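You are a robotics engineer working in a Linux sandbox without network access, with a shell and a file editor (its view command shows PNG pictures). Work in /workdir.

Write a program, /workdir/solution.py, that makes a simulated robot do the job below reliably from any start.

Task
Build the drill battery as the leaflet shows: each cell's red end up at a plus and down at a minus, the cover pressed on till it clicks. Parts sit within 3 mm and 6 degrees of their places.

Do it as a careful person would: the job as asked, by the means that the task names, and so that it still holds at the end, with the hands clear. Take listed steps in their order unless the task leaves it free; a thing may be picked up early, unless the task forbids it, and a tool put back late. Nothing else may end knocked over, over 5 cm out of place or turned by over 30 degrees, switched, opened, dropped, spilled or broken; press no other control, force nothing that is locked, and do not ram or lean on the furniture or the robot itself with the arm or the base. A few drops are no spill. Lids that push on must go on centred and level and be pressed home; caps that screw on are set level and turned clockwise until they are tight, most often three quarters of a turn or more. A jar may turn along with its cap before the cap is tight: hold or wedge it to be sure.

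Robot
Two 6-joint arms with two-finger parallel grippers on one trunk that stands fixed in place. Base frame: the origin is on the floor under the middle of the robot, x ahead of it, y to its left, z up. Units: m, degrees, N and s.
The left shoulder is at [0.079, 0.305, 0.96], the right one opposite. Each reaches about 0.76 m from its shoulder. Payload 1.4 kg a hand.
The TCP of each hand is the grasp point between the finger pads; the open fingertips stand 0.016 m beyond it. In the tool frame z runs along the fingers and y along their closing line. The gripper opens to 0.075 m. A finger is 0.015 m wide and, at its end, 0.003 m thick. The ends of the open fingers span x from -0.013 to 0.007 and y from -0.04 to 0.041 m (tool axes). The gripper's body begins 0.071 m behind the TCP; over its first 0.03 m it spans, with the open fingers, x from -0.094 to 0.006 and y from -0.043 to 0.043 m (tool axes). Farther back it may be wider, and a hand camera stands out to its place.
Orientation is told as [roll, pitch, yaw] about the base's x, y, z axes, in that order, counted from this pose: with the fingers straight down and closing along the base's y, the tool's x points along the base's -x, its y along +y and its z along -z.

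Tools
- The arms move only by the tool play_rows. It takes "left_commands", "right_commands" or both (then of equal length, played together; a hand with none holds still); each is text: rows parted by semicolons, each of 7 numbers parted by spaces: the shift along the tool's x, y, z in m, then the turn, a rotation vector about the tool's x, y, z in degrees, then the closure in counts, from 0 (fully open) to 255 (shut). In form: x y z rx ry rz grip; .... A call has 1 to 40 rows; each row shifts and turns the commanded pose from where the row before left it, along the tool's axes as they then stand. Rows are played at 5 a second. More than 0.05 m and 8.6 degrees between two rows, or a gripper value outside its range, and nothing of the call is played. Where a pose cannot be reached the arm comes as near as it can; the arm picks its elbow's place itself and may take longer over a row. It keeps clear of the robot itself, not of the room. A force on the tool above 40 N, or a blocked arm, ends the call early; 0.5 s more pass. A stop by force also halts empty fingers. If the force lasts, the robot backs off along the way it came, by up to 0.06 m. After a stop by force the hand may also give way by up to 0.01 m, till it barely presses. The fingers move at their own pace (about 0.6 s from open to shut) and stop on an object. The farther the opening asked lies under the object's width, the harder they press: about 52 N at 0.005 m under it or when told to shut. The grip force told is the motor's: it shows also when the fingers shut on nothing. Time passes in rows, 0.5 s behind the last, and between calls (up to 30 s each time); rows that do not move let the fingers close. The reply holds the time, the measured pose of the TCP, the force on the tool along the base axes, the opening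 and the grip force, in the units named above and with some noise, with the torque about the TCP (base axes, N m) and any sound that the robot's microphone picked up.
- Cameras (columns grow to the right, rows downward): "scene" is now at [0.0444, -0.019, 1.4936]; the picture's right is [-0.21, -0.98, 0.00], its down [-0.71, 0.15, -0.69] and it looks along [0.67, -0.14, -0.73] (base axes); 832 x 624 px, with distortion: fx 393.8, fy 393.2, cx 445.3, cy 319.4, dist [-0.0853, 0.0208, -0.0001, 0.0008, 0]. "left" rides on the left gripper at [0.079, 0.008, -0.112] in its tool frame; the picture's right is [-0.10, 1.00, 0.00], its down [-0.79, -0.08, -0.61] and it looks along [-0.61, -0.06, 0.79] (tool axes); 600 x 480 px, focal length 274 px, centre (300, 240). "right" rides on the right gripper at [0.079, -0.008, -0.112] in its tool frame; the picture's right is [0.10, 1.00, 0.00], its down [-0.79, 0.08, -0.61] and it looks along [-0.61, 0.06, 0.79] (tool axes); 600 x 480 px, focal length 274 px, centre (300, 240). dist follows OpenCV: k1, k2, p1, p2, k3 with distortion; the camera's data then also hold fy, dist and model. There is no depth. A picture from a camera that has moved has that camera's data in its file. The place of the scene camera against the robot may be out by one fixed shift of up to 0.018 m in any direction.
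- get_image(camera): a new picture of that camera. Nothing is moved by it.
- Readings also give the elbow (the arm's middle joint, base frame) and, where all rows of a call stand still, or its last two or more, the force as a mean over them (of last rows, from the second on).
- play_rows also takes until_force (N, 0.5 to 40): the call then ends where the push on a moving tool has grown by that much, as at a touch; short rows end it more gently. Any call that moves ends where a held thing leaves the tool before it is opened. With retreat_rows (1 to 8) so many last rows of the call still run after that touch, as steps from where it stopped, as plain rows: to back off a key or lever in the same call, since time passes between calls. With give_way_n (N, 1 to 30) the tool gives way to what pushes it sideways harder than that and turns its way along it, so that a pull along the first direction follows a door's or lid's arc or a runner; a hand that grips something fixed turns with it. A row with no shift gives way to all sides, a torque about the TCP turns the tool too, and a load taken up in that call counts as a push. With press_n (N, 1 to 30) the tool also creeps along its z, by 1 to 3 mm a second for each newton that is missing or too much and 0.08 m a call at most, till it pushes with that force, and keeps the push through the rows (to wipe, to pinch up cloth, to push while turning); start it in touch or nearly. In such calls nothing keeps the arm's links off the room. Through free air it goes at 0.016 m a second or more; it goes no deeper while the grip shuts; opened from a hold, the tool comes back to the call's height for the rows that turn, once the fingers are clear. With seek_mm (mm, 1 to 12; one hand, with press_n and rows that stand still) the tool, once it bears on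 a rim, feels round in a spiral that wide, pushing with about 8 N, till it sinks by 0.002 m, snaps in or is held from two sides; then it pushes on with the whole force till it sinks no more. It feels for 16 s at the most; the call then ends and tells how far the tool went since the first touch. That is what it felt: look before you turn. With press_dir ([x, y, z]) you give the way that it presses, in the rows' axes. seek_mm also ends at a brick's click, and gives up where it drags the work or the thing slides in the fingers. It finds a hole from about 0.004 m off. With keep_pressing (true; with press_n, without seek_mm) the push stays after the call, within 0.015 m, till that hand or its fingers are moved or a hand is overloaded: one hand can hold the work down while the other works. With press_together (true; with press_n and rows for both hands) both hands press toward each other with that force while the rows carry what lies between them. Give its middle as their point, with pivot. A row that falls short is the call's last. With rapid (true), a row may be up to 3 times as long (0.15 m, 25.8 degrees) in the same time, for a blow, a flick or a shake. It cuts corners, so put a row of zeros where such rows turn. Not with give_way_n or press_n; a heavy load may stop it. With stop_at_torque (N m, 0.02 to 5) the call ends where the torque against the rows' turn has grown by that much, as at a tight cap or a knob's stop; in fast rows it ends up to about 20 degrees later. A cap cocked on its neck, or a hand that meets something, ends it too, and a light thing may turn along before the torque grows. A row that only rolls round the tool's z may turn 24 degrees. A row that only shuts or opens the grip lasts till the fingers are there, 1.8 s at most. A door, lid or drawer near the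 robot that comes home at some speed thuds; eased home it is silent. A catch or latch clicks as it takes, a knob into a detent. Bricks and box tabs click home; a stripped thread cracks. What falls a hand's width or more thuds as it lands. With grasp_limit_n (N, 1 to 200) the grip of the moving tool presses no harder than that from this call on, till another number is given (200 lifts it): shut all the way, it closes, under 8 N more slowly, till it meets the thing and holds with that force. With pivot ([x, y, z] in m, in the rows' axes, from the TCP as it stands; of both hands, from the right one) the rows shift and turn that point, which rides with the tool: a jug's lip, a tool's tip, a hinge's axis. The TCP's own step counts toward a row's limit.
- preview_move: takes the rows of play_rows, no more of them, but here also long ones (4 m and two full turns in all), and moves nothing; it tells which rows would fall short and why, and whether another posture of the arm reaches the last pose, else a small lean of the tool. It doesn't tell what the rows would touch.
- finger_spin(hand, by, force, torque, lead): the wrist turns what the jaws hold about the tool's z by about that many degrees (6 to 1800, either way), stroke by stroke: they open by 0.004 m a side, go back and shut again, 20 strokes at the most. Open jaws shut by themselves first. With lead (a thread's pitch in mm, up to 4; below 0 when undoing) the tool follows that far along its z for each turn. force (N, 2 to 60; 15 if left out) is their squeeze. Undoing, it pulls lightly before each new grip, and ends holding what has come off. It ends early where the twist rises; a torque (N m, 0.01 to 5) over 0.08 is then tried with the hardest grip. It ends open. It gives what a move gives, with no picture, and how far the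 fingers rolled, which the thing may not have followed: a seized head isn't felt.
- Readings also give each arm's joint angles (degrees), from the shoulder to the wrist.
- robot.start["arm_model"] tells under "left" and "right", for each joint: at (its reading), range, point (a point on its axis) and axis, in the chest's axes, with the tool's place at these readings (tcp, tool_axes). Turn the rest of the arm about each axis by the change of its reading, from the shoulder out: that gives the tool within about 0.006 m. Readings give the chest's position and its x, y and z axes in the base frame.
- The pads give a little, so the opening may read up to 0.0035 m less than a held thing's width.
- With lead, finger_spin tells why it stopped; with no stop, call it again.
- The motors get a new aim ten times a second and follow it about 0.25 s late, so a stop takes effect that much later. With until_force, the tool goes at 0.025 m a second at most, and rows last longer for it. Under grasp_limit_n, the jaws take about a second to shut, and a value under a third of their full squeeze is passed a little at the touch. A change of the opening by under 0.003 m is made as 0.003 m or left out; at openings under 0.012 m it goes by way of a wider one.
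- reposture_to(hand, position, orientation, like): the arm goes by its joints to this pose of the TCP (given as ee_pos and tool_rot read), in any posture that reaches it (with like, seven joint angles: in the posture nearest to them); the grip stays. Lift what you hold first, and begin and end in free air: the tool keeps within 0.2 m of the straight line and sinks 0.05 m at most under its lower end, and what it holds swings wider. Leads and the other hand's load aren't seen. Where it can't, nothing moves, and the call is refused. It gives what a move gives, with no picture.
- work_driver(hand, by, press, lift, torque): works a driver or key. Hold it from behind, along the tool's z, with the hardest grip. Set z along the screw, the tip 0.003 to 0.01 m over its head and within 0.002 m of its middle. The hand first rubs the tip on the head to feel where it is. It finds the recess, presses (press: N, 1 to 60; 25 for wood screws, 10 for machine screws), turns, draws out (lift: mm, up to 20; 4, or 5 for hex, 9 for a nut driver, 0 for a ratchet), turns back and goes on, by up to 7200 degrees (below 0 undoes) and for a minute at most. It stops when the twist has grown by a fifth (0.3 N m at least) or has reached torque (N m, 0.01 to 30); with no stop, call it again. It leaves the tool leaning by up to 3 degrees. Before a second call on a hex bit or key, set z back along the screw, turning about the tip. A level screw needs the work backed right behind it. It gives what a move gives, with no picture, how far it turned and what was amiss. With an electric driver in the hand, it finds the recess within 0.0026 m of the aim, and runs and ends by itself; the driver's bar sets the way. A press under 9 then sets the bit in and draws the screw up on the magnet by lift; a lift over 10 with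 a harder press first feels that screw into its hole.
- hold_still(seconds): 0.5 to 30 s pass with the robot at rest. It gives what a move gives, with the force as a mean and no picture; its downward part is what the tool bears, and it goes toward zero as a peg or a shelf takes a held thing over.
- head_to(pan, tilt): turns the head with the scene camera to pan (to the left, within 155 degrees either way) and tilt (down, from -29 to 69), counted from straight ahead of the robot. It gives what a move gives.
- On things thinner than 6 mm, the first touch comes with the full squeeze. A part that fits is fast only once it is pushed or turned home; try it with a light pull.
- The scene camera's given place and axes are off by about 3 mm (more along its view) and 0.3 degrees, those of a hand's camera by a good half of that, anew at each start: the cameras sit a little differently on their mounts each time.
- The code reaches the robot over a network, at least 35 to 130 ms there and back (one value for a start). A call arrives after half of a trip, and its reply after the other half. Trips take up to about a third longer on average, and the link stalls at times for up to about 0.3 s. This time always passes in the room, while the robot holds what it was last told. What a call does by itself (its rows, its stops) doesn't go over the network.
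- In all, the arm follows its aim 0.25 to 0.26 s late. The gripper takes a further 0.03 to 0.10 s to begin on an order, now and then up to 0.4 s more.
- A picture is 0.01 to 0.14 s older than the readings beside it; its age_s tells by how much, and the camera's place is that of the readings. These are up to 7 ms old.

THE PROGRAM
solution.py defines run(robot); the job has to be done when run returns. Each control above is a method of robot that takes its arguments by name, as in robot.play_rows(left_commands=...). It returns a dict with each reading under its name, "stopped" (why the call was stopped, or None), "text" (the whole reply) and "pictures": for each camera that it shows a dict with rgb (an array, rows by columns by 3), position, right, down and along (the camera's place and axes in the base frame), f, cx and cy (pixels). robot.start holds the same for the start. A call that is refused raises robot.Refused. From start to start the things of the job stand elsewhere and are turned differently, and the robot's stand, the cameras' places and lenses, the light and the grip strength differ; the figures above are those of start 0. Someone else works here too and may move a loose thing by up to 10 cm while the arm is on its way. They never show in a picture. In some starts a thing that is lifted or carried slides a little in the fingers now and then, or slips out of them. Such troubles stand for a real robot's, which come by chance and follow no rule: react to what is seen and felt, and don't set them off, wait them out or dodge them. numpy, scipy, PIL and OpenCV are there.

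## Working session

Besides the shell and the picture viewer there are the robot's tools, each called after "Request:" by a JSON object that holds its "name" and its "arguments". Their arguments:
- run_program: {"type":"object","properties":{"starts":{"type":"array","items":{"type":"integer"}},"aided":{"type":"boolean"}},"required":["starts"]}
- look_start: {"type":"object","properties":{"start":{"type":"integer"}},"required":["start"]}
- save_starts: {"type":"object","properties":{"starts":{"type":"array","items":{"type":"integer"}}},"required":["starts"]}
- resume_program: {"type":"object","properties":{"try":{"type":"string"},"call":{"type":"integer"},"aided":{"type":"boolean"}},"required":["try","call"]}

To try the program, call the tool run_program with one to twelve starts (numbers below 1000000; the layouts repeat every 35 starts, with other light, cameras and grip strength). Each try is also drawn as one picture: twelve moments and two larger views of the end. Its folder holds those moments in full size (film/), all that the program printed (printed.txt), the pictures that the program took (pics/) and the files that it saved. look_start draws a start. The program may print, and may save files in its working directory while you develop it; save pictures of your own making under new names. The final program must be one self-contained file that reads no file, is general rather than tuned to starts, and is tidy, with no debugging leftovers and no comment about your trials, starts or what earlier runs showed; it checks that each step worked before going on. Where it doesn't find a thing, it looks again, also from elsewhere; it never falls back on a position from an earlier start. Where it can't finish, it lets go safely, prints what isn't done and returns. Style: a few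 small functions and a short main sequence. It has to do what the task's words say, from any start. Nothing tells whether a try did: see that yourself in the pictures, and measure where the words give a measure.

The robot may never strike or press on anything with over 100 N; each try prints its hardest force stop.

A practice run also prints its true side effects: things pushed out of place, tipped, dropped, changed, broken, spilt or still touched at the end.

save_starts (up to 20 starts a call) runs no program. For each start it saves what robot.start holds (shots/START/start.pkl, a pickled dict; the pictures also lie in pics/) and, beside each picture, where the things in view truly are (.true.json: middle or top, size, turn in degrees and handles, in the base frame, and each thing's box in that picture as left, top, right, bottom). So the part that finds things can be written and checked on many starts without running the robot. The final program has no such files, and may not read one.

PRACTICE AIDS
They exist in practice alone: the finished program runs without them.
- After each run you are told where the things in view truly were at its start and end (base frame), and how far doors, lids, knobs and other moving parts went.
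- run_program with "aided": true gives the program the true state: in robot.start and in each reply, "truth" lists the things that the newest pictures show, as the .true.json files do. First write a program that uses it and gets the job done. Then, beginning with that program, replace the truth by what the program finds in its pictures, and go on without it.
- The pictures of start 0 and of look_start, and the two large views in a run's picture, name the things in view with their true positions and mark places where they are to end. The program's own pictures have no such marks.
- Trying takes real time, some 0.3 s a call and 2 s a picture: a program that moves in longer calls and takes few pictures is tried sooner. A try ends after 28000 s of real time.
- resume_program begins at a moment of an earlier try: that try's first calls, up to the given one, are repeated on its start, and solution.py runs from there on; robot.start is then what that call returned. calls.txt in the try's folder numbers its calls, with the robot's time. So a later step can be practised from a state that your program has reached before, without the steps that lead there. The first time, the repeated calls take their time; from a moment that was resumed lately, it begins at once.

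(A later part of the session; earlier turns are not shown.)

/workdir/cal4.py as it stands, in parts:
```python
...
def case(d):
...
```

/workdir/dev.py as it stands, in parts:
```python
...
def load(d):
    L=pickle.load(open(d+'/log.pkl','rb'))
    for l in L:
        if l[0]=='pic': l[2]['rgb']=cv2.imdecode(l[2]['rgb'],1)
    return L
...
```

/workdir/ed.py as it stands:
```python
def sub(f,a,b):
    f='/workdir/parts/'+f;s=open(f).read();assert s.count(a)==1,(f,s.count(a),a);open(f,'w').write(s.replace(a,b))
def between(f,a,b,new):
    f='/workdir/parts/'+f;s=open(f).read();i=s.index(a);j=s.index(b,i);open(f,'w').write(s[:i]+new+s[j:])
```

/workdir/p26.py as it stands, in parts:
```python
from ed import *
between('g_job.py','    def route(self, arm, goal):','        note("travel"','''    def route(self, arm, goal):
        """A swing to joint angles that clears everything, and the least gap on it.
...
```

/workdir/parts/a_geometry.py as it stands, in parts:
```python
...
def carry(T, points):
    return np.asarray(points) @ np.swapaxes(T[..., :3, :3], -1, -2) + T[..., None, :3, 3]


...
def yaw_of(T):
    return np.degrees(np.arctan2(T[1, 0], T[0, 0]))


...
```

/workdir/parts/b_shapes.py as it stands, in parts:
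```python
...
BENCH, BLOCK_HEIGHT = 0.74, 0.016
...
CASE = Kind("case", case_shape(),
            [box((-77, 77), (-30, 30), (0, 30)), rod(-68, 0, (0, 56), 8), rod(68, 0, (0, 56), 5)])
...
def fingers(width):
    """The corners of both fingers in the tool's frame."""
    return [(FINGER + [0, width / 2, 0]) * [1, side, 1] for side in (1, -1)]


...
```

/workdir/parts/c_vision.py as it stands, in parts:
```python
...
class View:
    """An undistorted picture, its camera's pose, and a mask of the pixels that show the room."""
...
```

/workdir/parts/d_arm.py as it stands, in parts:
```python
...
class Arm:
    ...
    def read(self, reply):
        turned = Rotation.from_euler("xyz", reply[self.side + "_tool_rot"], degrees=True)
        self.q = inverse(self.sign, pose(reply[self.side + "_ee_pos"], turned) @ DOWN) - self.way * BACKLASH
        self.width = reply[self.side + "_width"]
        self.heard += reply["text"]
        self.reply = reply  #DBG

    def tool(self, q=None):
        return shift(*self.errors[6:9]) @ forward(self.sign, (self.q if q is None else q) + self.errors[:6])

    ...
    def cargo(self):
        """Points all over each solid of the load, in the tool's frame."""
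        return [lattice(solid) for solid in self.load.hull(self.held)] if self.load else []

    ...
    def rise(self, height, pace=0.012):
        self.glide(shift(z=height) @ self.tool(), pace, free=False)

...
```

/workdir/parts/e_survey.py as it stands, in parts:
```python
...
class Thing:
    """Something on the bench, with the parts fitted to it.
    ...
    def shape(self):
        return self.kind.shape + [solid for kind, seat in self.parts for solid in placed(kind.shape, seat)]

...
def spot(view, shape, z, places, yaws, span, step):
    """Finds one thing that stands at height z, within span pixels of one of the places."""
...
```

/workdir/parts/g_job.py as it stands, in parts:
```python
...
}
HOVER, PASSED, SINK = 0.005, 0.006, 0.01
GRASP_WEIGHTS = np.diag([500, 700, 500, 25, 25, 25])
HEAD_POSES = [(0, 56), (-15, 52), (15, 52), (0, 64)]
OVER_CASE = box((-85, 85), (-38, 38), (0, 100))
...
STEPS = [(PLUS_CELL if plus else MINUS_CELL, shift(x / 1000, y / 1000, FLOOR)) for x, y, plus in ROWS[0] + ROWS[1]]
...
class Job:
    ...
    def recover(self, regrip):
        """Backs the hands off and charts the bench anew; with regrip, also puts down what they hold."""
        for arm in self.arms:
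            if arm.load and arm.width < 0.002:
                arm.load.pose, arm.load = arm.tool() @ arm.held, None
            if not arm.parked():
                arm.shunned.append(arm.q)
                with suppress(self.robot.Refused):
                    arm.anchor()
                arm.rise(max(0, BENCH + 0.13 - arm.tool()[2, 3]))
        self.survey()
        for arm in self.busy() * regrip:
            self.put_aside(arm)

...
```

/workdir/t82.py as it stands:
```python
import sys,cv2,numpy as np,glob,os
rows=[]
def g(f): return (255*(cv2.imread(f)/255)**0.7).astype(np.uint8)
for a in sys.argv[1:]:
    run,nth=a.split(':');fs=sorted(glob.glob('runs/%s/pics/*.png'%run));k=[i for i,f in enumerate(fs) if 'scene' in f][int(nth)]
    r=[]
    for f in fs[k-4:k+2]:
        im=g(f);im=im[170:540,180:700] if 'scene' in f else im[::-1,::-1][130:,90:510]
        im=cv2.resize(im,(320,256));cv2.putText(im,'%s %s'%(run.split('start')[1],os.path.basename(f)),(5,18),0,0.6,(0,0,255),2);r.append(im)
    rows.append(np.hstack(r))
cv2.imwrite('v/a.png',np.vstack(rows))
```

View /workdir/v/a.png

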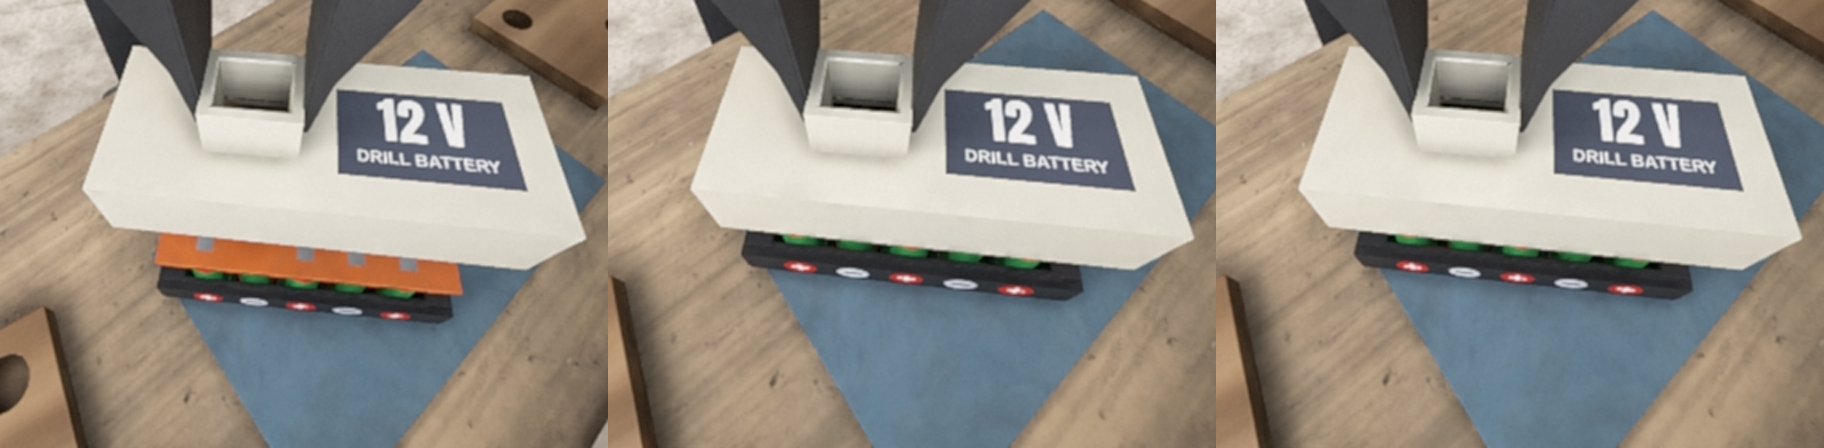

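```bash
cd /workdir && python - <<'E'
from ed import *
sub('g_job.py','''                arm.rise(max(0, BENCH + 0.13 - arm.tool()[2, 3]))
''','''                lowest = carry(arm.tool(), np.vstack(fingers(arm.width) + arm.cargo()))[:, 2].min()
                arm.rise(max(0, CLEAR - lowest), 0.008)
''')
sub('g_job.py','''HOVER, PASSED, SINK = 0.005, 0.006, 0.01
''','''HOVER, PASSED, SINK = 0.005, 0.006, 0.01
CLEAR = BENCH + 0.115  # the height at which a hand or its load passes over all the parts
''')
E
cat > t93.py <<'E'
from dev import *
def pic(f):
    j=json.load(open(f+'.json'));j['rgb']=cv2.imread(f+'.png')[:,:,::-1];return j
def test(f,xy,yaw):
    v=View(pic(f));out=[]
    for n in (11,10):
        t=Thing(CASE);t.parts=list(STEPS[:n])
        out.append(spot(v,t.shape(),BENCH+0.003,[xy],[yaw],30,2).score)
    print(f,np.round(out,2))
for n in (407,409,411,413,510,640): test('runs/048_start458/pics/%d_scene'%n,(0.538,-0.125),46+90)
test('runs/048_start465/pics/411_scene',(0.518,0.087),1)
test('runs/043_start420/pics/349_scene',(0.507,-0.1),175)
# head pictures from debug runs in which the board was on
for r in sorted(glob.glob('runs/0[23]*')):
    if not os.path.exists(r+'/log.pkl') or not os.path.exists(r+'/notes.txt'): continue
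    if 'SETBACK the cover' not in open(r+'/notes.txt').read(): continue
    L=load(r);case=None
    for l in L:
        if l[0]=='sight' and l[1]['kind']=='case': case=l[1]
        if l[0]=='pic' and l[1]=='scene' and case and len(case['parts'])==11:
            v=View(l[2]);out=[]
            for n in (11,10):
                t=Thing(CASE);t.parts=list(STEPS[:n])
                out.append(spot(v,t.shape(),BENCH+0.003,[case['pose'][:2,3]],[yaw_of(case['pose'])],30,2).score)
            print(r,l[-1],np.round(out,2))
E
python t93.py; python t82.py 048_start465:4 048_start467:4
```

```text
runs/048_start458/pics/407_scene [0.27 0.37]
runs/048_start458/pics/409_scene [0.29 0.37]
runs/048_start458/pics/411_scene [0.28 0.37]
runs/048_start458/pics/413_scene [0.28 0.37]
runs/048_start458/pics/510_scene [0.29 0.37]
runs/048_start458/pics/640_scene [0.29 0.38]
runs/048_start465/pics/411_scene [0.37 0.32]
runs/043_start420/pics/349_scene [0.26 0.45]
runs/020_start18 540 [0.47 0.79]
runs/020_start18 542 [0.46 0.8 ]
runs/020_start18 544 [0.47 0.8 ]
runs/020_start18 565 [0.53 0.17]
runs/020_start18 571 [0.52 0.31]
runs/020_start18 573 [0.53 0.19]
runs/020_start18 575 [0.54 0.18]
runs/020_start18 596 [0.53 0.17]
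runs/020_start18 598 [0.54 0.19]
runs/020_start18 600 [0.54 0.17]
runs/020_start18 606 [0.56 0.18]
runs/020_start18 608 [0.54 0.17]
runs/020_start18 610 [0.53 0.23]
runs/020_start18 612 [0.54 0.17]
runs/020_start18 633 [0.55 0.18]
runs/020_start18 639 [0.53 0.17]
runs/020_start18 664 [0.52 0.79]
runs/020_start18 666 [0.53 0.79]
runs/020_start18 668 [0.55 0.78]
runs/020_start18 678 [0.53 0.21]
runs/020_start18 680 [0.54 0.79]
runs/020_start18 682 [0.54 0.78]
runs/020_start18 684 [0.55 0.77]
runs/023_start1 499 [0.81 0.45]
runs/023_start1 507 [0.81 0.47]
runs/023_start1 515 [0.81 0.46]
runs/023_start1 523 [0.81 0.46]
runs/023_start1 531 [0.8  0.46]
runs/023_start1 539 [0.81 0.46]
runs/023_start1 547 [0.81 0.46]
runs/023_start1 555 [0.81 0.46]
runs/023_start1 563 [0.81 0.46]
runs/023_start1 571 [0.81 0.46]
runs/025_start51 473 [0.85 0.4 ]
runs/026_start85 554 [0.8  0.41]
runs/027_start85 341 [0.85 0.41]
runs/027_start85 358 [0.84 0.43]
runs/027_start85 383 [0.86 0.42]
runs/027_start85 397 [0.84 0.44]
runs/027_start85 418 [0.84 0.43]
runs/029_start82 350 [0.81 0.47]
runs/030_start109 393 [0.76 0.38]
runs/033_start157 441 [0.85 0.5 ]
```

View /workdir/v/a.png

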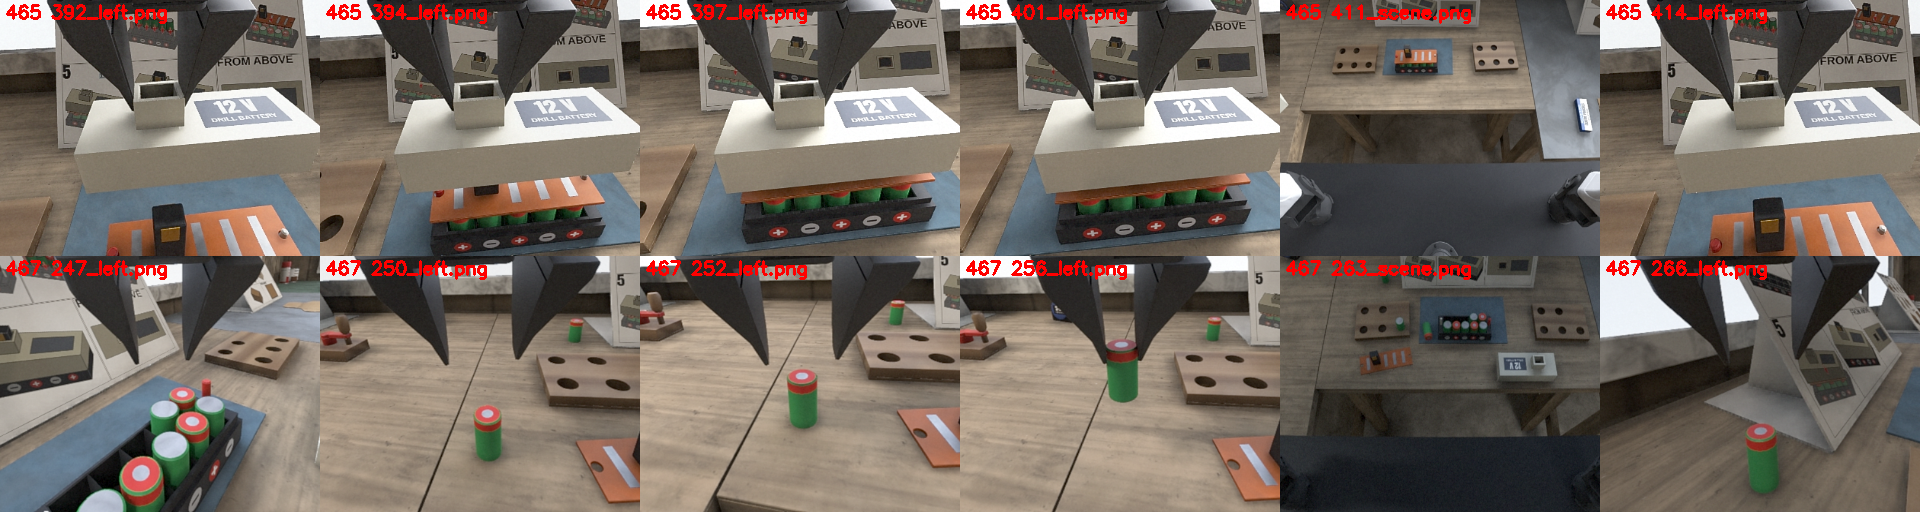

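```bash
cd /workdir && ls parts && wc -l parts/* solution.py && diff -r parts old/v30 | head -80
```

```text
a_geometry.py
b_shapes.py
c_vision.py
d_arm.py
e_survey.py
f_plan.py
g_job.py
z_debug.py
   117 parts/a_geometry.py
   128 parts/b_shapes.py
   208 parts/c_vision.py
   185 parts/d_arm.py
   187 parts/e_survey.py
   171 parts/f_plan.py
   529 parts/g_job.py
    41 parts/z_debug.py
  1505 solution.py
  3071 total
diff -r parts/g_job.py old/v30/g_job.py
13d12
< CLEAR = BENCH + 0.115  # the height at which a hand or its load passes over all the parts
486,487c485
<                 lowest = carry(arm.tool(), np.vstack(fingers(arm.width) + arm.cargo()))[:, 2].min()
<                 arm.rise(max(0, CLEAR - lowest), 0.008)
---
>                 arm.rise(max(0, BENCH + 0.13 - arm.tool()[2, 3]))
Only in old/v30: solution_final.py
```

```bash
cd /workdir && cat parts/g_job.py
```

```text
# ---------------------------------------------------------------- the job

# How a part goes in: from where the case is looked at (away from the camera, above the seat), the edges to be passed
# (height above the seat, play), how much each of the six ways to miss counts, and how much nearer than it is it seems.
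Fitting = namedtuple("Fitting", "lookouts edges weights nearer")
CELL_FITTING = Fitting([(0, 0.07)], [(0.043, 2.0), (0.0258, 0.8)], (1000, 1000, 250, 25, 25, 2), 0.0016)
FITTINGS = {
    BOARD.name: Fitting([(0.02, 0.05)], [(0.009, 0.8)], (1000, 1000, 250, 20, 40, 68), 0),
    COVER.name: Fitting([(0.035, 0.095), (0, 0.085)], [(0.0394, 0.9), (0.0264, 1.5), (0.008, 0.8)],
                        (800, 800, 250, 30, 40, 55), 0),
}
HOVER, PASSED, SINK = 0.005, 0.006, 0.01
CLEAR = BENCH + 0.115  # the height at which a hand or its load passes over all the parts
GRASP_WEIGHTS = np.diag([500, 700, 500, 25, 25, 25])
HEAD_POSES = [(0, 56), (-15, 52), (15, 52), (0, 64)]
OVER_CASE = box((-85, 85), (-38, 38), (0, 100))

BOARD_SEAT, COVER_SEAT = shift(z=FLOOR + CELL_LENGTH), shift(z=LEDGE)
STEPS = [(PLUS_CELL if plus else MINUS_CELL, shift(x / 1000, y / 1000, FLOOR)) for x, y, plus in ROWS[0] + ROWS[1]]
STEPS += [(BOARD, BOARD_SEAT), (COVER, COVER_SEAT)]


def way_in(kind, seat):
    """The lowest pose to which the hand takes a part, and the lookout from which it comes down to it."""
    ((away, above), *_), edges, *_ = FITTINGS.get(kind.name, CELL_FITTING)
    lowest = edges[-1][0] - SINK
    return seat @ shift(z=lowest), (away, above - lowest)


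class Job:
    def __init__(self, robot):
        self.robot = robot
        self.arms = [Arm(robot, side) for side in ("left", "right")]
        self.case, self.board, self.cover = Thing(CASE), Thing(BOARD), Thing(COVER)
        self.things, self.viewpoints, self.head_poses = [], [], cycle(HEAD_POSES)

    def solids(self, *left_out):
        return sum((thing.hull(thing.pose) for thing in self.things if thing not in left_out), [PLATFORM])

    def loose(self, *kinds):
        return [thing for thing in self.things if thing.kind in kinds]

    def busy(self):
        return [arm for arm in self.arms if arm.load]

    def missing(self, things):
        """The kinds of the parts that are neither among the things, nor in a hand, nor fitted."""
        kinds = [thing.kind for thing in things + [arm.load for arm in self.busy()]]
        kinds += [kind for kind, _ in self.case.parts]
        cells = list(CELLS) * (10 - sum(kind in CELLS for kind in kinds))
        return cells + [kind for kind in (CASE, BOARD, COVER) if kind not in kinds]

    # ------------------------------------------------------------ moving

    def route(self, arm, goal):
        """A swing to joint angles that clears everything, and the least gap on it.

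        It arches as high as it takes; if that is not enough, it turns aside late or early.
        """
        count = int(np.abs((goal - arm.q) * [1.5, 1.5, 1.5, 1, 1, 1]).max() / 5) + 3
        share, routes = (1 - np.cos(np.linspace(0, np.pi, count + 1)[1:, None])) / 2, []
        for aside, arch in product((share, share ** 3, 1 - (1 - share) ** 3), (0, 3, 6, 10, 15, 22, 30)):
            path = arm.q + np.where([1, 0, 0, 0, 1, 1], aside, share) * (goal - arm.q)
            path = (path - arch * np.sin(np.pi * share) ** 0.6 * [0, 1, 0, -0.7, 0, 0]).clip(LOWEST - 2, HIGHEST + 2)
            gaps = clearance(arm.tool(np.vstack([arm.q, path])), arm.next_width(), self.solids(), arm.cargo())
            routes.append((path, gaps[1:].min()))
            if gaps.min() > min(0.02, gaps[0] - 0.002, gaps[-1] - 0.002):
                break
        note("travel", arm.side, "arch", arch, "tries", len(routes), "gap %.3f" % max(r[1] for r in routes), goal.round())  #DBG
        return max(routes, key=lambda route: route[1])

    def park(self, arms):
        for arm in arms:
            if not arm.parked():
                arm.follow(self.route(arm, PARKED)[0])

    def go(self, arm, goal):
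        """Swings an arm to a pose, with the other one out of its way."""
        self.park([other for other in self.arms if other is not arm])
        if arm.parked():
            arm.anchor()
        path, gap = self.route(arm, arm.joints(goal))
        if gap < -0.002 or norm((arm.tool(path[-1]) - goal)[:3, 3]) > 0.02:
            arm.shunned.append(path[-1])
            raise Setback("the %s arm has no clear way" % arm.side)
        arm.follow(path)

    # ------------------------------------------------------------ looking

    def survey(self):
        """Charts the bench with the head, from one side after another till no part is missing."""
        self.park(self.arms)
        taken = [kind for kind, _ in self.case.parts] + [arm.load.kind for arm in self.busy()]
        parts, charts = [part for part in (self.case, self.board, self.cover) if part.kind not in taken], []
        for pan, tilt in islice(self.head_poses, len(HEAD_POSES)):
            self.robot.head_to(pan=pan, tilt=tilt)
            view = View(self.robot.get_image(camera="scene")["pictures"]["scene"])
            for arm in self.arms:
                view = view.without(arm.tool(), arm.cargo())
            charts.append(chart(view, parts))
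            note("survey", len(self.missing(charts[-1])), [(t.kind.name[-6:], (t.pose[:2, 3] * 1000).round().tolist()) for t in charts[-1]])  #DBG
            if not self.missing(charts[-1]):
                break
        self.things = min(charts, key=lambda things: len(self.missing(things)))
        if self.case.pose is None:
            raise Setback("the case is not found")
        if self.case in parts and self.case not in self.things:
            self.things.append(self.case)

    def sight(self, arm, view, thing, span=24):
        """Finds a thing that is not held in the hand's picture, renews its pose, and learns from it.

        It is looked for within span pixels; with no span, a larger part is taken to be where it just was.
        """
        round_, prior = thing.kind in CELLS, inv(view.pose) @ thing.pose
        clear = view.without(arm.tool(), fingers(arm.width) + [PALM] + arm.cargo())
        if round_:
            fit = find_cell(clear, thing, span, placed(self.case.shape(), inv(view.pose) @ self.case.pose))
        else:
            fit = find_part(clear, thing, span) if span else track_part(clear, thing)
        keep("sight", thing, arm, np.packbits(clear.free), fit, fit, prior)  #DBG
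        note("sight", thing.kind.name[-6:], "%.2f" % fit.score, mm(inv(prior) @ fit.pose))  #DBG
        if fit.score < (0.3 if span else 0.2):
            raise Setback("the %s is not where it was" % thing.kind.name)
        standing = upright(thing.pose) and (upright(inv(prior) @ fit.pose) or not round_)
        if apart(view.pose @ fit.pose, thing.pose) > 0.035 and len(arm.sightings) > 1:
            thing.charted = None
        elif standing and thing.pose[2, 3] < BENCH + 0.015:
            known, across = (thing.pose, 1) if thing.charted is None else (thing.charted, 0.005)
            spread = [across, across] + ([0.004, 0.05, 0.05, 9] if round_ else [0.001, 0.015, 0.015, 8 * across])
            height = BENCH + (0.003 if thing is self.case else 0.002 * round_)
            arm.sightings.append((arm.q, fit.pose, level(known, height), spread))
            arm.calibrate()
            view.pose = arm.tool() @ arm.eye()
        thing.pose = view.pose @ fit.pose
        if round_:
            thing.pose = plumbed(steadied(view, thing.pose) if standing else thing.pose)

    def in_hand(self, arm, view, give=0.0004):
        """Finds the held thing in the hand's picture; returns its pose in the camera's frame."""
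        thing, prior = arm.load, inv(arm.eye()) @ arm.held
        others = [] if thing is self.case else placed(self.case.shape(), inv(view.pose) @ self.case.pose)
        if thing.kind in CELLS:
            fit = find_held_cell(view, thing, prior, give, others)
        else:
            view = view.without(arm.tool(), fingers(arm.width) + [PALM])
            rough = match(view, thing.shape(), [prior], 20, 3)[0]
            fit = refine(view, thing.shape(), rough.pose, prior, (0.02, 0.02, 0.02, 0.1, 0.1, 0.1), others)
        keep("held", thing, arm, np.packbits(view.free), fit, fit, prior)  #DBG
        note("held", thing.kind.name[-6:], "%.2f" % fit.score, mm(inv(prior) @ fit.pose))  #DBG
        if fit.score < 0.15:
            raise Setback("the %s is not seen in the hand" % thing.kind.name)
        arm.held = arm.eye() @ fit.pose
        return fit.pose

    def take_aim(self, arm, span=0):
        """Finds the held part and the case in one picture."""
        view = arm.look()
        found = self.in_hand(arm, view)
        if arm.load.kind in CELLS:
            arm.centrings.append(found @ [0, 0, 0.038, 1])
        self.sight(arm, view, self.case, span)
        arm.held = arm.eye() @ found

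    def look_over(self, thing, arms):
        """Takes a picture of a thing from above and from a new side, if one of the arms gets there.

        Returns a list that holds that arm and its view.
        """
        attitudes = turn("z", SPINS)[:, None] @ turn("y", -TILTS) @ DOWN
        tools = shift(*thing.pose[:2, 3], BENCH + 0.03) @ attitudes @ shift(z=-0.105)
        lenses = (tools @ shift(*LENS))[..., :3, 3]
        worn = sum(1.5 * np.exp(-(norm(lenses - lens, axis=-1) / 0.07) ** 2) for lens in self.viewpoints)
        cost = np.array([stance_cost(arm, tools, (0, 0.02), WIDEST, self.solids()) + (TILTS / 35) ** 2 + worn
                         for arm in arms])
        if not np.isfinite(cost).any():
            return []
        n, spin, tilt = np.unravel_index(cost.argmin(), cost.shape)
        arms[n].set_opening(WIDEST)
        self.go(arms[n], tools[spin, tilt])
        self.viewpoints.append(lenses[spin, tilt])
        return [(arms[n], arms[n].look())]

    def get_bearings(self):
        """Learns afresh how far the arms' readings are off, from a look with each hand at the case and one more part.

        That holds only if the head finds the parts still where it had charted them.
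        """
        parts = self.loose(CASE, BOARD, COVER)
        charted = [part.pose if part.charted is None else part.charted for part in parts]
        for arm in self.arms:
            arm.errors, arm.sightings, self.viewpoints = np.zeros(12), [], []
            nearest = sorted(self.loose(BOARD, COVER), key=lambda part: apart(part.pose, arm.tool(PARKED)))
            for thing in nearest[:1] + [self.case]:
                for _, view in self.look_over(thing, [arm]):
                    self.sight(arm, view, thing, span=60)
            note("errors", arm.side, arm.errors * np.repeat([1, 1000], 6))  #DBG
        self.viewpoints = []
        self.survey()
        if any(apart(part.pose, before) > 0.015 for part, before in zip(parts, charted)):
            raise Setback("a part has been moved")

    def inspect(self, arm, view, kind, seat):
        """Enters a part as fitted if the picture shows it in its seat, rather than absent, too high or upside down."""
        before = self.case.shape()
        self.case.parts.append((kind, seat))
        with suppress(Setback):
            self.sight(arm, view, self.case, 18)
        clear, case = view.without(arm.tool(), fingers(arm.width) + [PALM]), inv(view.pose) @ self.case.pose
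        points = carry(seat, corners([rod(0, 0, (30, 43), 22)] if kind in CELLS else kind.hull))
        shapes = [before + placed(kind.shape, seat @ T) for T in (shift(), shift(z=0.012), FLIP)] + [before]
        scores = [likeness(clear, shape, case, points) for shape in shapes]
        note("inspect", kind.name[-6:], np.round(scores, 2))  #DBG
        seated = scores[0] > max(max(scores[1:]) - 0.05, 0.6)
        if not seated:
            self.case.parts.pop()
        return seated

    def admit(self, arm, view, guess):
        """Enters a guessed thing as loose, if the picture shows it and it is not yet known."""
        with suppress(Setback):
            self.sight(arm, view, guess, span=18 if guess.kind in CELLS else 30)
            known = [thing.pose for thing in self.loose(*CELLS)] + [self.case.pose @ T for _, T in self.case.parts]
            gaps = [norm((T @ CENTRE)[:3, 3] - guess.middle()) for T in known]
            note("admit", guess.kind.name, mm(guess.pose), min(gaps, default=1))  #DBG
            if guess.kind in self.missing(self.things) and min(gaps, default=1) > 0.018:
                self.things.append(guess)

    def search(self, kind, seat):
        """Looks with a hand for a part that the head has missed: at its seat, and on and round the larger parts."""
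        for part in [self.case] + self.loose(COVER, BOARD) * (kind in CELLS):
            if self.busy() or kind not in self.missing(self.things):
                return
            for arm, view in self.look_over(part, self.arms):
                with suppress(Setback):
                    self.sight(arm, view, part, span=40)
                if part is self.case and kind is not COVER and self.inspect(arm, view, kind, seat):
                    return
                if kind not in CELLS:
                    guess = self.board if kind is BOARD else self.cover
                    guess.pose = self.case.pose @ seat
                    return self.admit(arm, view, guess)
                bare = view.without(self.case.pose, [carry(T, corners(PLUS_CELL.hull)) for _, T in self.case.parts])
                places = [shift(*view.on_level(uv, BENCH + 0.04)) @ inv(CENTRE) for uv in green_blots(bare, 40)]
                for place in sorted(places, key=lambda place: apart(place, part.pose)):
                    if apart(place, part.pose) < 0.14:
                        self.admit(arm, view, Thing(kind, place))

    # ------------------------------------------------------------ handling

    def approach(self, thing, plan):
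        """Brings the open hand down towards a thing, looking twice; tells whether it lies as the plan assumed."""
        def as_planned():
            return lean_of(inv(plan.start) @ thing.pose) < 12 and apart(plan.start, thing.pose) < 0.02

        arm = plan.arm
        note("== take", thing.kind.name, arm.side, "cost %.1f" % plan.cost, plan.grip.width, "tilt %.0f" % (180 - lean_of(plan.grasp)), mm(plan.start), mm(plan.goal))  #DBG
        if thing.kind in CELLS:
            thing.pose = plan.start
        arm.set_opening(plan.grip.opening)
        self.go(arm, backed(thing.pose @ plan.grasp, *ABOVE))
        self.sight(arm, arm.look(), thing, span=40)
        if as_planned():
            arm.glide(backed(thing.pose @ plan.grasp, 0, 0.028))
            try:
                self.sight(arm, arm.look(), thing)
            except Setback:
                if upright(plan.start):  # from close by, a fallen cell may be hidden or seen end on
                    raise
        return as_planned()

    def take(self, thing, plan):
        """Grips a thing that the hand has approached, and lifts it."""
        arm, goal = plan.arm, thing.pose @ plan.grasp
        arm.glide(goal, 0.008)
        note("reach", mm(inv(goal) @ arm.tool()))  #DBG
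        short = (arm.tool() - goal)[2, 3]
        if short > 0.009:
            arm.shunned.append(arm.joints(goal))
            raise Setback("the fingers do not get down to the %s" % thing.kind.name)
        if short < 0.005:
            arm.settle(goal, np.eye(4), GRASP_WEIGHTS, 1.5)
        held = inv(arm.tool()) @ thing.pose
        note("grasp", mm(inv(plan.grasp) @ inv(held)))  #DBG
        arm.grip(0)
        note("width", arm.width)  #DBG
        thing.charted = None
        if abs(arm.width - plan.grip.width) > 0.004:
            arm.grip(plan.grip.opening)
            raise Setback("the fingers missed the %s" % thing.kind.name)
        arm.load, arm.held = thing, held
        self.things.remove(thing)
        arm.rise(LIFT)
        self.in_hand(arm, arm.look(), give=0.01)

    def best_goal(self, arm, goals, lookout):
        """The goal, however a cell is spun, that the arm reaches best with its load; or None."""
        goals = spun(arm.load.kind, goals)
        cost = stance_cost(arm, goals @ inv(arm.held), lookout, arm.width + 0.01, self.solids(), slack=2)
        return goals[cost.argmin()] if np.isfinite(cost).any() else None

    def release(self, arm):
        arm.load.pose, arm.load = arm.tool() @ arm.held, None
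        arm.grip(arm.width + 0.011)
        arm.rise(0.04)

    def set_down(self, arm, goal):
        self.go(arm, shift(z=LIFT) @ goal @ inv(arm.held))
        with suppress(Setback):
            self.in_hand(arm, arm.look())
        arm.glide(shift(z=0.012) @ goal @ inv(arm.held))
        arm.settle(shift(z=0.012) @ goal, arm.held, 0.7 * GRASP_WEIGHTS, 1.5)
        arm.glide(shift(z=-0.007) @ goal @ inv(arm.held), 0.004, free=False)
        note("set down", mm(inv(goal) @ arm.tool() @ arm.held))  #DBG
        self.things.append(arm.load)
        self.release(arm)

    def line_up(self, arm, crossing, weights, play):
        """Brings the held part to where a dip will carry it through the crossing, a pose in the case's frame."""
        arc, up = arm.arc()[0], np.eye(6)[2]
        hover = crossing @ untwist(HOVER * arc)
        weights = np.diag(weights) @ (np.eye(6) - np.outer(arc - up, up))
        if abs((self.case.pose @ hover - arm.tool() @ arm.held)[2, 3]) > 0.004:
            arm.glide(self.case.pose @ hover @ inv(arm.held), 0.008, free=False)
        for look in range(3):
            self.take_aim(arm)
            note("aim", mm(inv(self.case.pose @ hover) @ arm.tool() @ arm.held))  #DBG
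            if not arm.settle(self.case.pose @ hover, arm.held, weights, play * (1 + 0.3 * look)):
                break
        if norm(weights @ twist(inv(self.case.pose @ hover) @ arm.tool() @ arm.held)) > play + 2.5:
            raise Setback("the %s cannot be lined up" % arm.load.kind.name)

    def lower(self, arm, seat):
        """Lowers the held part past one edge after another; where it catches, feels for the way in."""
        def place(away, above):
            return seat @ shift(z=above) @ backed(inv(arm.held), away, 0) @ arm.held

        def where():
            return inv(self.case.pose @ seat) @ arm.tool() @ arm.held

        def past(edge):
            return where()[2, 3] < max(edge - PASSED, edge / 2)

        lookouts, edges, weights, nearer = FITTINGS.get(arm.load.kind.name, CELL_FITTING)
        for lookout, span in zip(lookouts, (24, 0)):
            self.go(arm, self.case.pose @ place(*lookout) @ inv(arm.held))
            self.take_aim(arm, span)
        for edge, play in edges:
            if not past(edge):
                self.line_up(arm, place(-nearer, edge), weights, play)
                keep("hover", edge, arm, seat, self.case.pose, -nearer, 0)  #DBG
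                arm.dip(where()[2, 3] - edge + 0.002)
                arm.rise(edge - SINK - where()[2, 3], 0.004)
                note("edge", edge, "OK" if past(edge) else "BLOCKED", mm(where()), arm.reply[arm.side + "_contact_force"])  #DBG
            if not past(edge) and norm(where()[:2, 3]) < 0.005:
                arm.feel()
                note("felt", mm(where()))  #DBG
            if not past(edge) or norm(where()[:2, 3]) > 0.012:
                note("STUCK", mm(where()))  #DBG
                raise Setback("the %s does not go in" % arm.load.kind.name)

    def press_home(self, arm):
        """Bears down on the held cover, harder each time and then also towards either end, till it clicks."""
        for force, along in [(16, 0), (24, 0), *product((31, 34), (0, 0.02, -0.02))]:
            with suppress(Setback):
                arm.push(carry(arm.held, [(along, 0, 0.02)])[0], force)
            note("push", force, mm(inv(self.case.pose @ COVER_SEAT) @ arm.tool() @ arm.held), arm.reply[arm.side + "_contact_force"], arm.reply[arm.side + "_wrist_torque"])  #DBG
            if "snap" in arm.heard or "click" in arm.heard:
                return
        raise Setback("the cover does not click")

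    def stands(self, thing):
        """Poses in which a part would stand firmly and clear of the others: on the mat, a long one also before it."""
        mat, solids = self.loose(MAT)[0].pose, self.solids(thing)
        if thing.kind in CELLS:
            spots, room = mat @ poses_at(np.arange(-2, 3) * 0.028, np.arange(-4, 5) * 0.027, [0]), 0.024
        elif thing is self.case:
            spots, room = mat @ poses_at((-0.04, -0.018, 0.005), np.arange(-2, 3) * 0.03, SPINS), 0.003
            spots = spots[self.on_mat(spots)]
        else:
            spots, room = mat @ poses_at((-0.13, -0.08, 0), np.arange(-3, 4) * 0.06, SPINS[::2]), 0.015
        points = carry(spots, lattice(thing.kind.hull[0]))
        return spots[np.min([distance(points, solid) for solid in solids], (0, 2)) > room] @ shift(z=0.003)

    def on_mat(self, poses):
        feet = carry(inv(self.loose(MAT)[0].pose) @ poses, list(product((-0.055, 0.055), (-0.015, 0.015), [0])))
        return (np.abs(feet[..., :2]) < (0.075, 0.13)).all((-1, -2))

    def put_aside(self, arm):
        """Stands a held part where the arm gets to best, or else puts it where it was taken from."""
        goal = self.best_goal(arm, self.stands(arm.load), ABOVE)
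        self.set_down(arm, arm.load.pose if goal is None else goal)

    def choose(self, kind, goal, lookout):
        """The part to fetch next, and the first leg of its way.

        A cell that has fallen on the case comes first, then one that stands the right way up, then one that lies.
        """
        def rank(thing):
            outside = distance(carry(inv(self.case.pose), [thing.middle()])[0], OVER_CASE) > 0
            return outside, round(lean_of(thing.pose) / 90)

        def cost(thing):
            return plan_transfers(self.arms, kind, thing.pose, [goal], lookout, self.solids(thing))[0].cost

        for cell in self.loose(*CELLS) * (kind in CELLS):
            cell.turn_to(kind)
            cell.pose = shift(z=max(0, BENCH + 0.011 - cell.middle()[2])) @ cell.pose
        if not self.loose(kind):
            raise Setback("no %s is found" % kind.name)
        first = min(map(rank, self.loose(kind)))
        thing = min([thing for thing in self.loose(kind) if rank(thing) == first], key=cost)
        return thing, plan_relay(self.arms, thing, goal, lookout, self.stands(thing), self.solids(thing))

    def fetch(self, kind, seat):
        """Picks up a part of the kind in a grip that takes it to the seat, by way of the mat if need be."""
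        for _ in range(8):
            goal, lookout = way_in(kind, self.case.pose @ seat)
            thing, plan = self.choose(kind, goal, lookout)
            if not plan.arm:
                for arm, view in self.look_over(thing, self.arms):
                    self.sight(arm, view, thing, span=60)
            elif self.approach(thing, plan):
                self.take(thing, plan)
                if norm((plan.goal - goal)[:3, 3]) < 0.001:
                    return plan.arm
                self.set_down(plan.arm, plan.goal)
        raise Setback("the %s cannot be fetched" % kind.name)

    # ------------------------------------------------------------ the steps

    def place_case(self):
        """Stands the case on the mat where the hands can best fit all the parts."""
        case = self.case
        for arm in self.busy():
            self.put_aside(arm)
        spots = np.vstack([[case.pose], self.stands(case)])
        moves = plan_transfers(self.arms, CASE, case.pose, spots, ABOVE, self.solids(case))
        cost = np.r_[1.5 * (not self.on_mat(case.pose)), 1 + 0.5 * costs(moves[1:])]
        for part in self.loose(BOARD, COVER):
            goals, lookout = way_in(part.kind, spots @ (BOARD_SEAT if part is self.board else COVER_SEAT))
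            solids = self.solids(part, case, *self.loose(*CELLS))
            straight = costs(plan_transfers(self.arms, part.kind, part.pose, goals, lookout, solids))
            relayed = 2.5 + 1.5 * seating_costs(self.arms, part.kind, goals, lookout, solids)
            cost += np.minimum(straight, relayed).clip(0, 20)
        places, index = np.unique(spots[:, :3, 3] + [0, 0, 0.02], axis=0, return_inverse=True)
        for cell in self.loose(*CELLS):
            plans = plan_transfers(self.arms, cell.kind, cell.pose, shift(*places.T), ABOVE, [])
            cost += 0.3 * costs(plans).clip(0, 5)[index.ravel()]
        if cost.argmin():
            plan = moves[cost.argmin()]
            if not self.approach(case, plan):
                raise Setback("the case does not stand as it was seen")
            self.take(case, plan)
            self.set_down(plan.arm, plan.goal)
            self.survey()

    def fit(self, step):
        """Fetches the part for one of the steps and seats it in the case."""
        kind, seat = STEPS[step]
        self.search(kind, seat)
        if len(self.case.parts) > step:
            return
        arm = self.busy()[0] if self.busy() else self.fetch(kind, seat)
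        goal = self.best_goal(arm, *way_in(kind, self.case.pose @ seat))
        if goal is None:
            raise Setback("the %s cannot be brought to its place in this grip" % kind.name)
        seat = seat @ turn("z", yaw_of(inv(self.case.pose @ seat) @ goal))
        arm.heard, self.case.charted = "", None
        self.lower(arm, seat)
        if kind is COVER:
            self.press_home(arm)
        self.release(arm)
        if not self.inspect(arm, arm.look(), kind, seat):
            raise Setback("the %s does not sit in its place" % kind.name)

    def recover(self, regrip):
        """Backs the hands off and charts the bench anew; with regrip, also puts down what they hold."""
        for arm in self.arms:
            if arm.load and arm.width < 0.002:
                arm.load.pose, arm.load = arm.tool() @ arm.held, None
            if not arm.parked():
                arm.shunned.append(arm.q)
                with suppress(self.robot.Refused):
                    arm.anchor()
                lowest = carry(arm.tool(), np.vstack(fingers(arm.width) + arm.cargo()))[:, 2].min()
                arm.rise(max(0, CLEAR - lowest), 0.008)
        self.survey()
        for arm in self.busy() * regrip:
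            self.put_aside(arm)

    def attempt(self, step, *arguments):
        """Carries out a step; after each setback it recovers, and is keener to try it in another posture."""
        for count in range(10):
            for arm in self.arms:
                arm.wariness = 0.7 * max(count, 1)
            try:
                if count:
                    self.recover(regrip=count % 2 == 0)
                if count in (4, 8):
                    self.get_bearings()
                return step(*arguments)
            except (Setback, self.robot.Refused) as setback:
                note("SETBACK", setback)  #DBG
                trouble = setback
        raise Setback(trouble)

    def give_up(self, trouble):
        """Puts down what the hands hold, takes them away and tells what is left to do."""
        for _ in range(3):
            with suppress(Setback, self.robot.Refused):
                self.recover(regrip=True)
                self.park(self.arms)
                break
        left = Counter(kind.name for kind, _ in STEPS[len(self.case.parts):])
        print("Stopped because %s. Still to be fitted: %s." % (trouble, dict(left) or "nothing"))


def run(robot):
    job = Job(robot)
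    try:
        job.attempt(job.survey)
        job.attempt(job.get_bearings)
        job.attempt(job.place_case)
        for step in range(len(STEPS)):
            job.attempt(job.fit, step)
        job.attempt(job.park, job.arms)
    except Setback as trouble:
        job.give_up(trouble)
```

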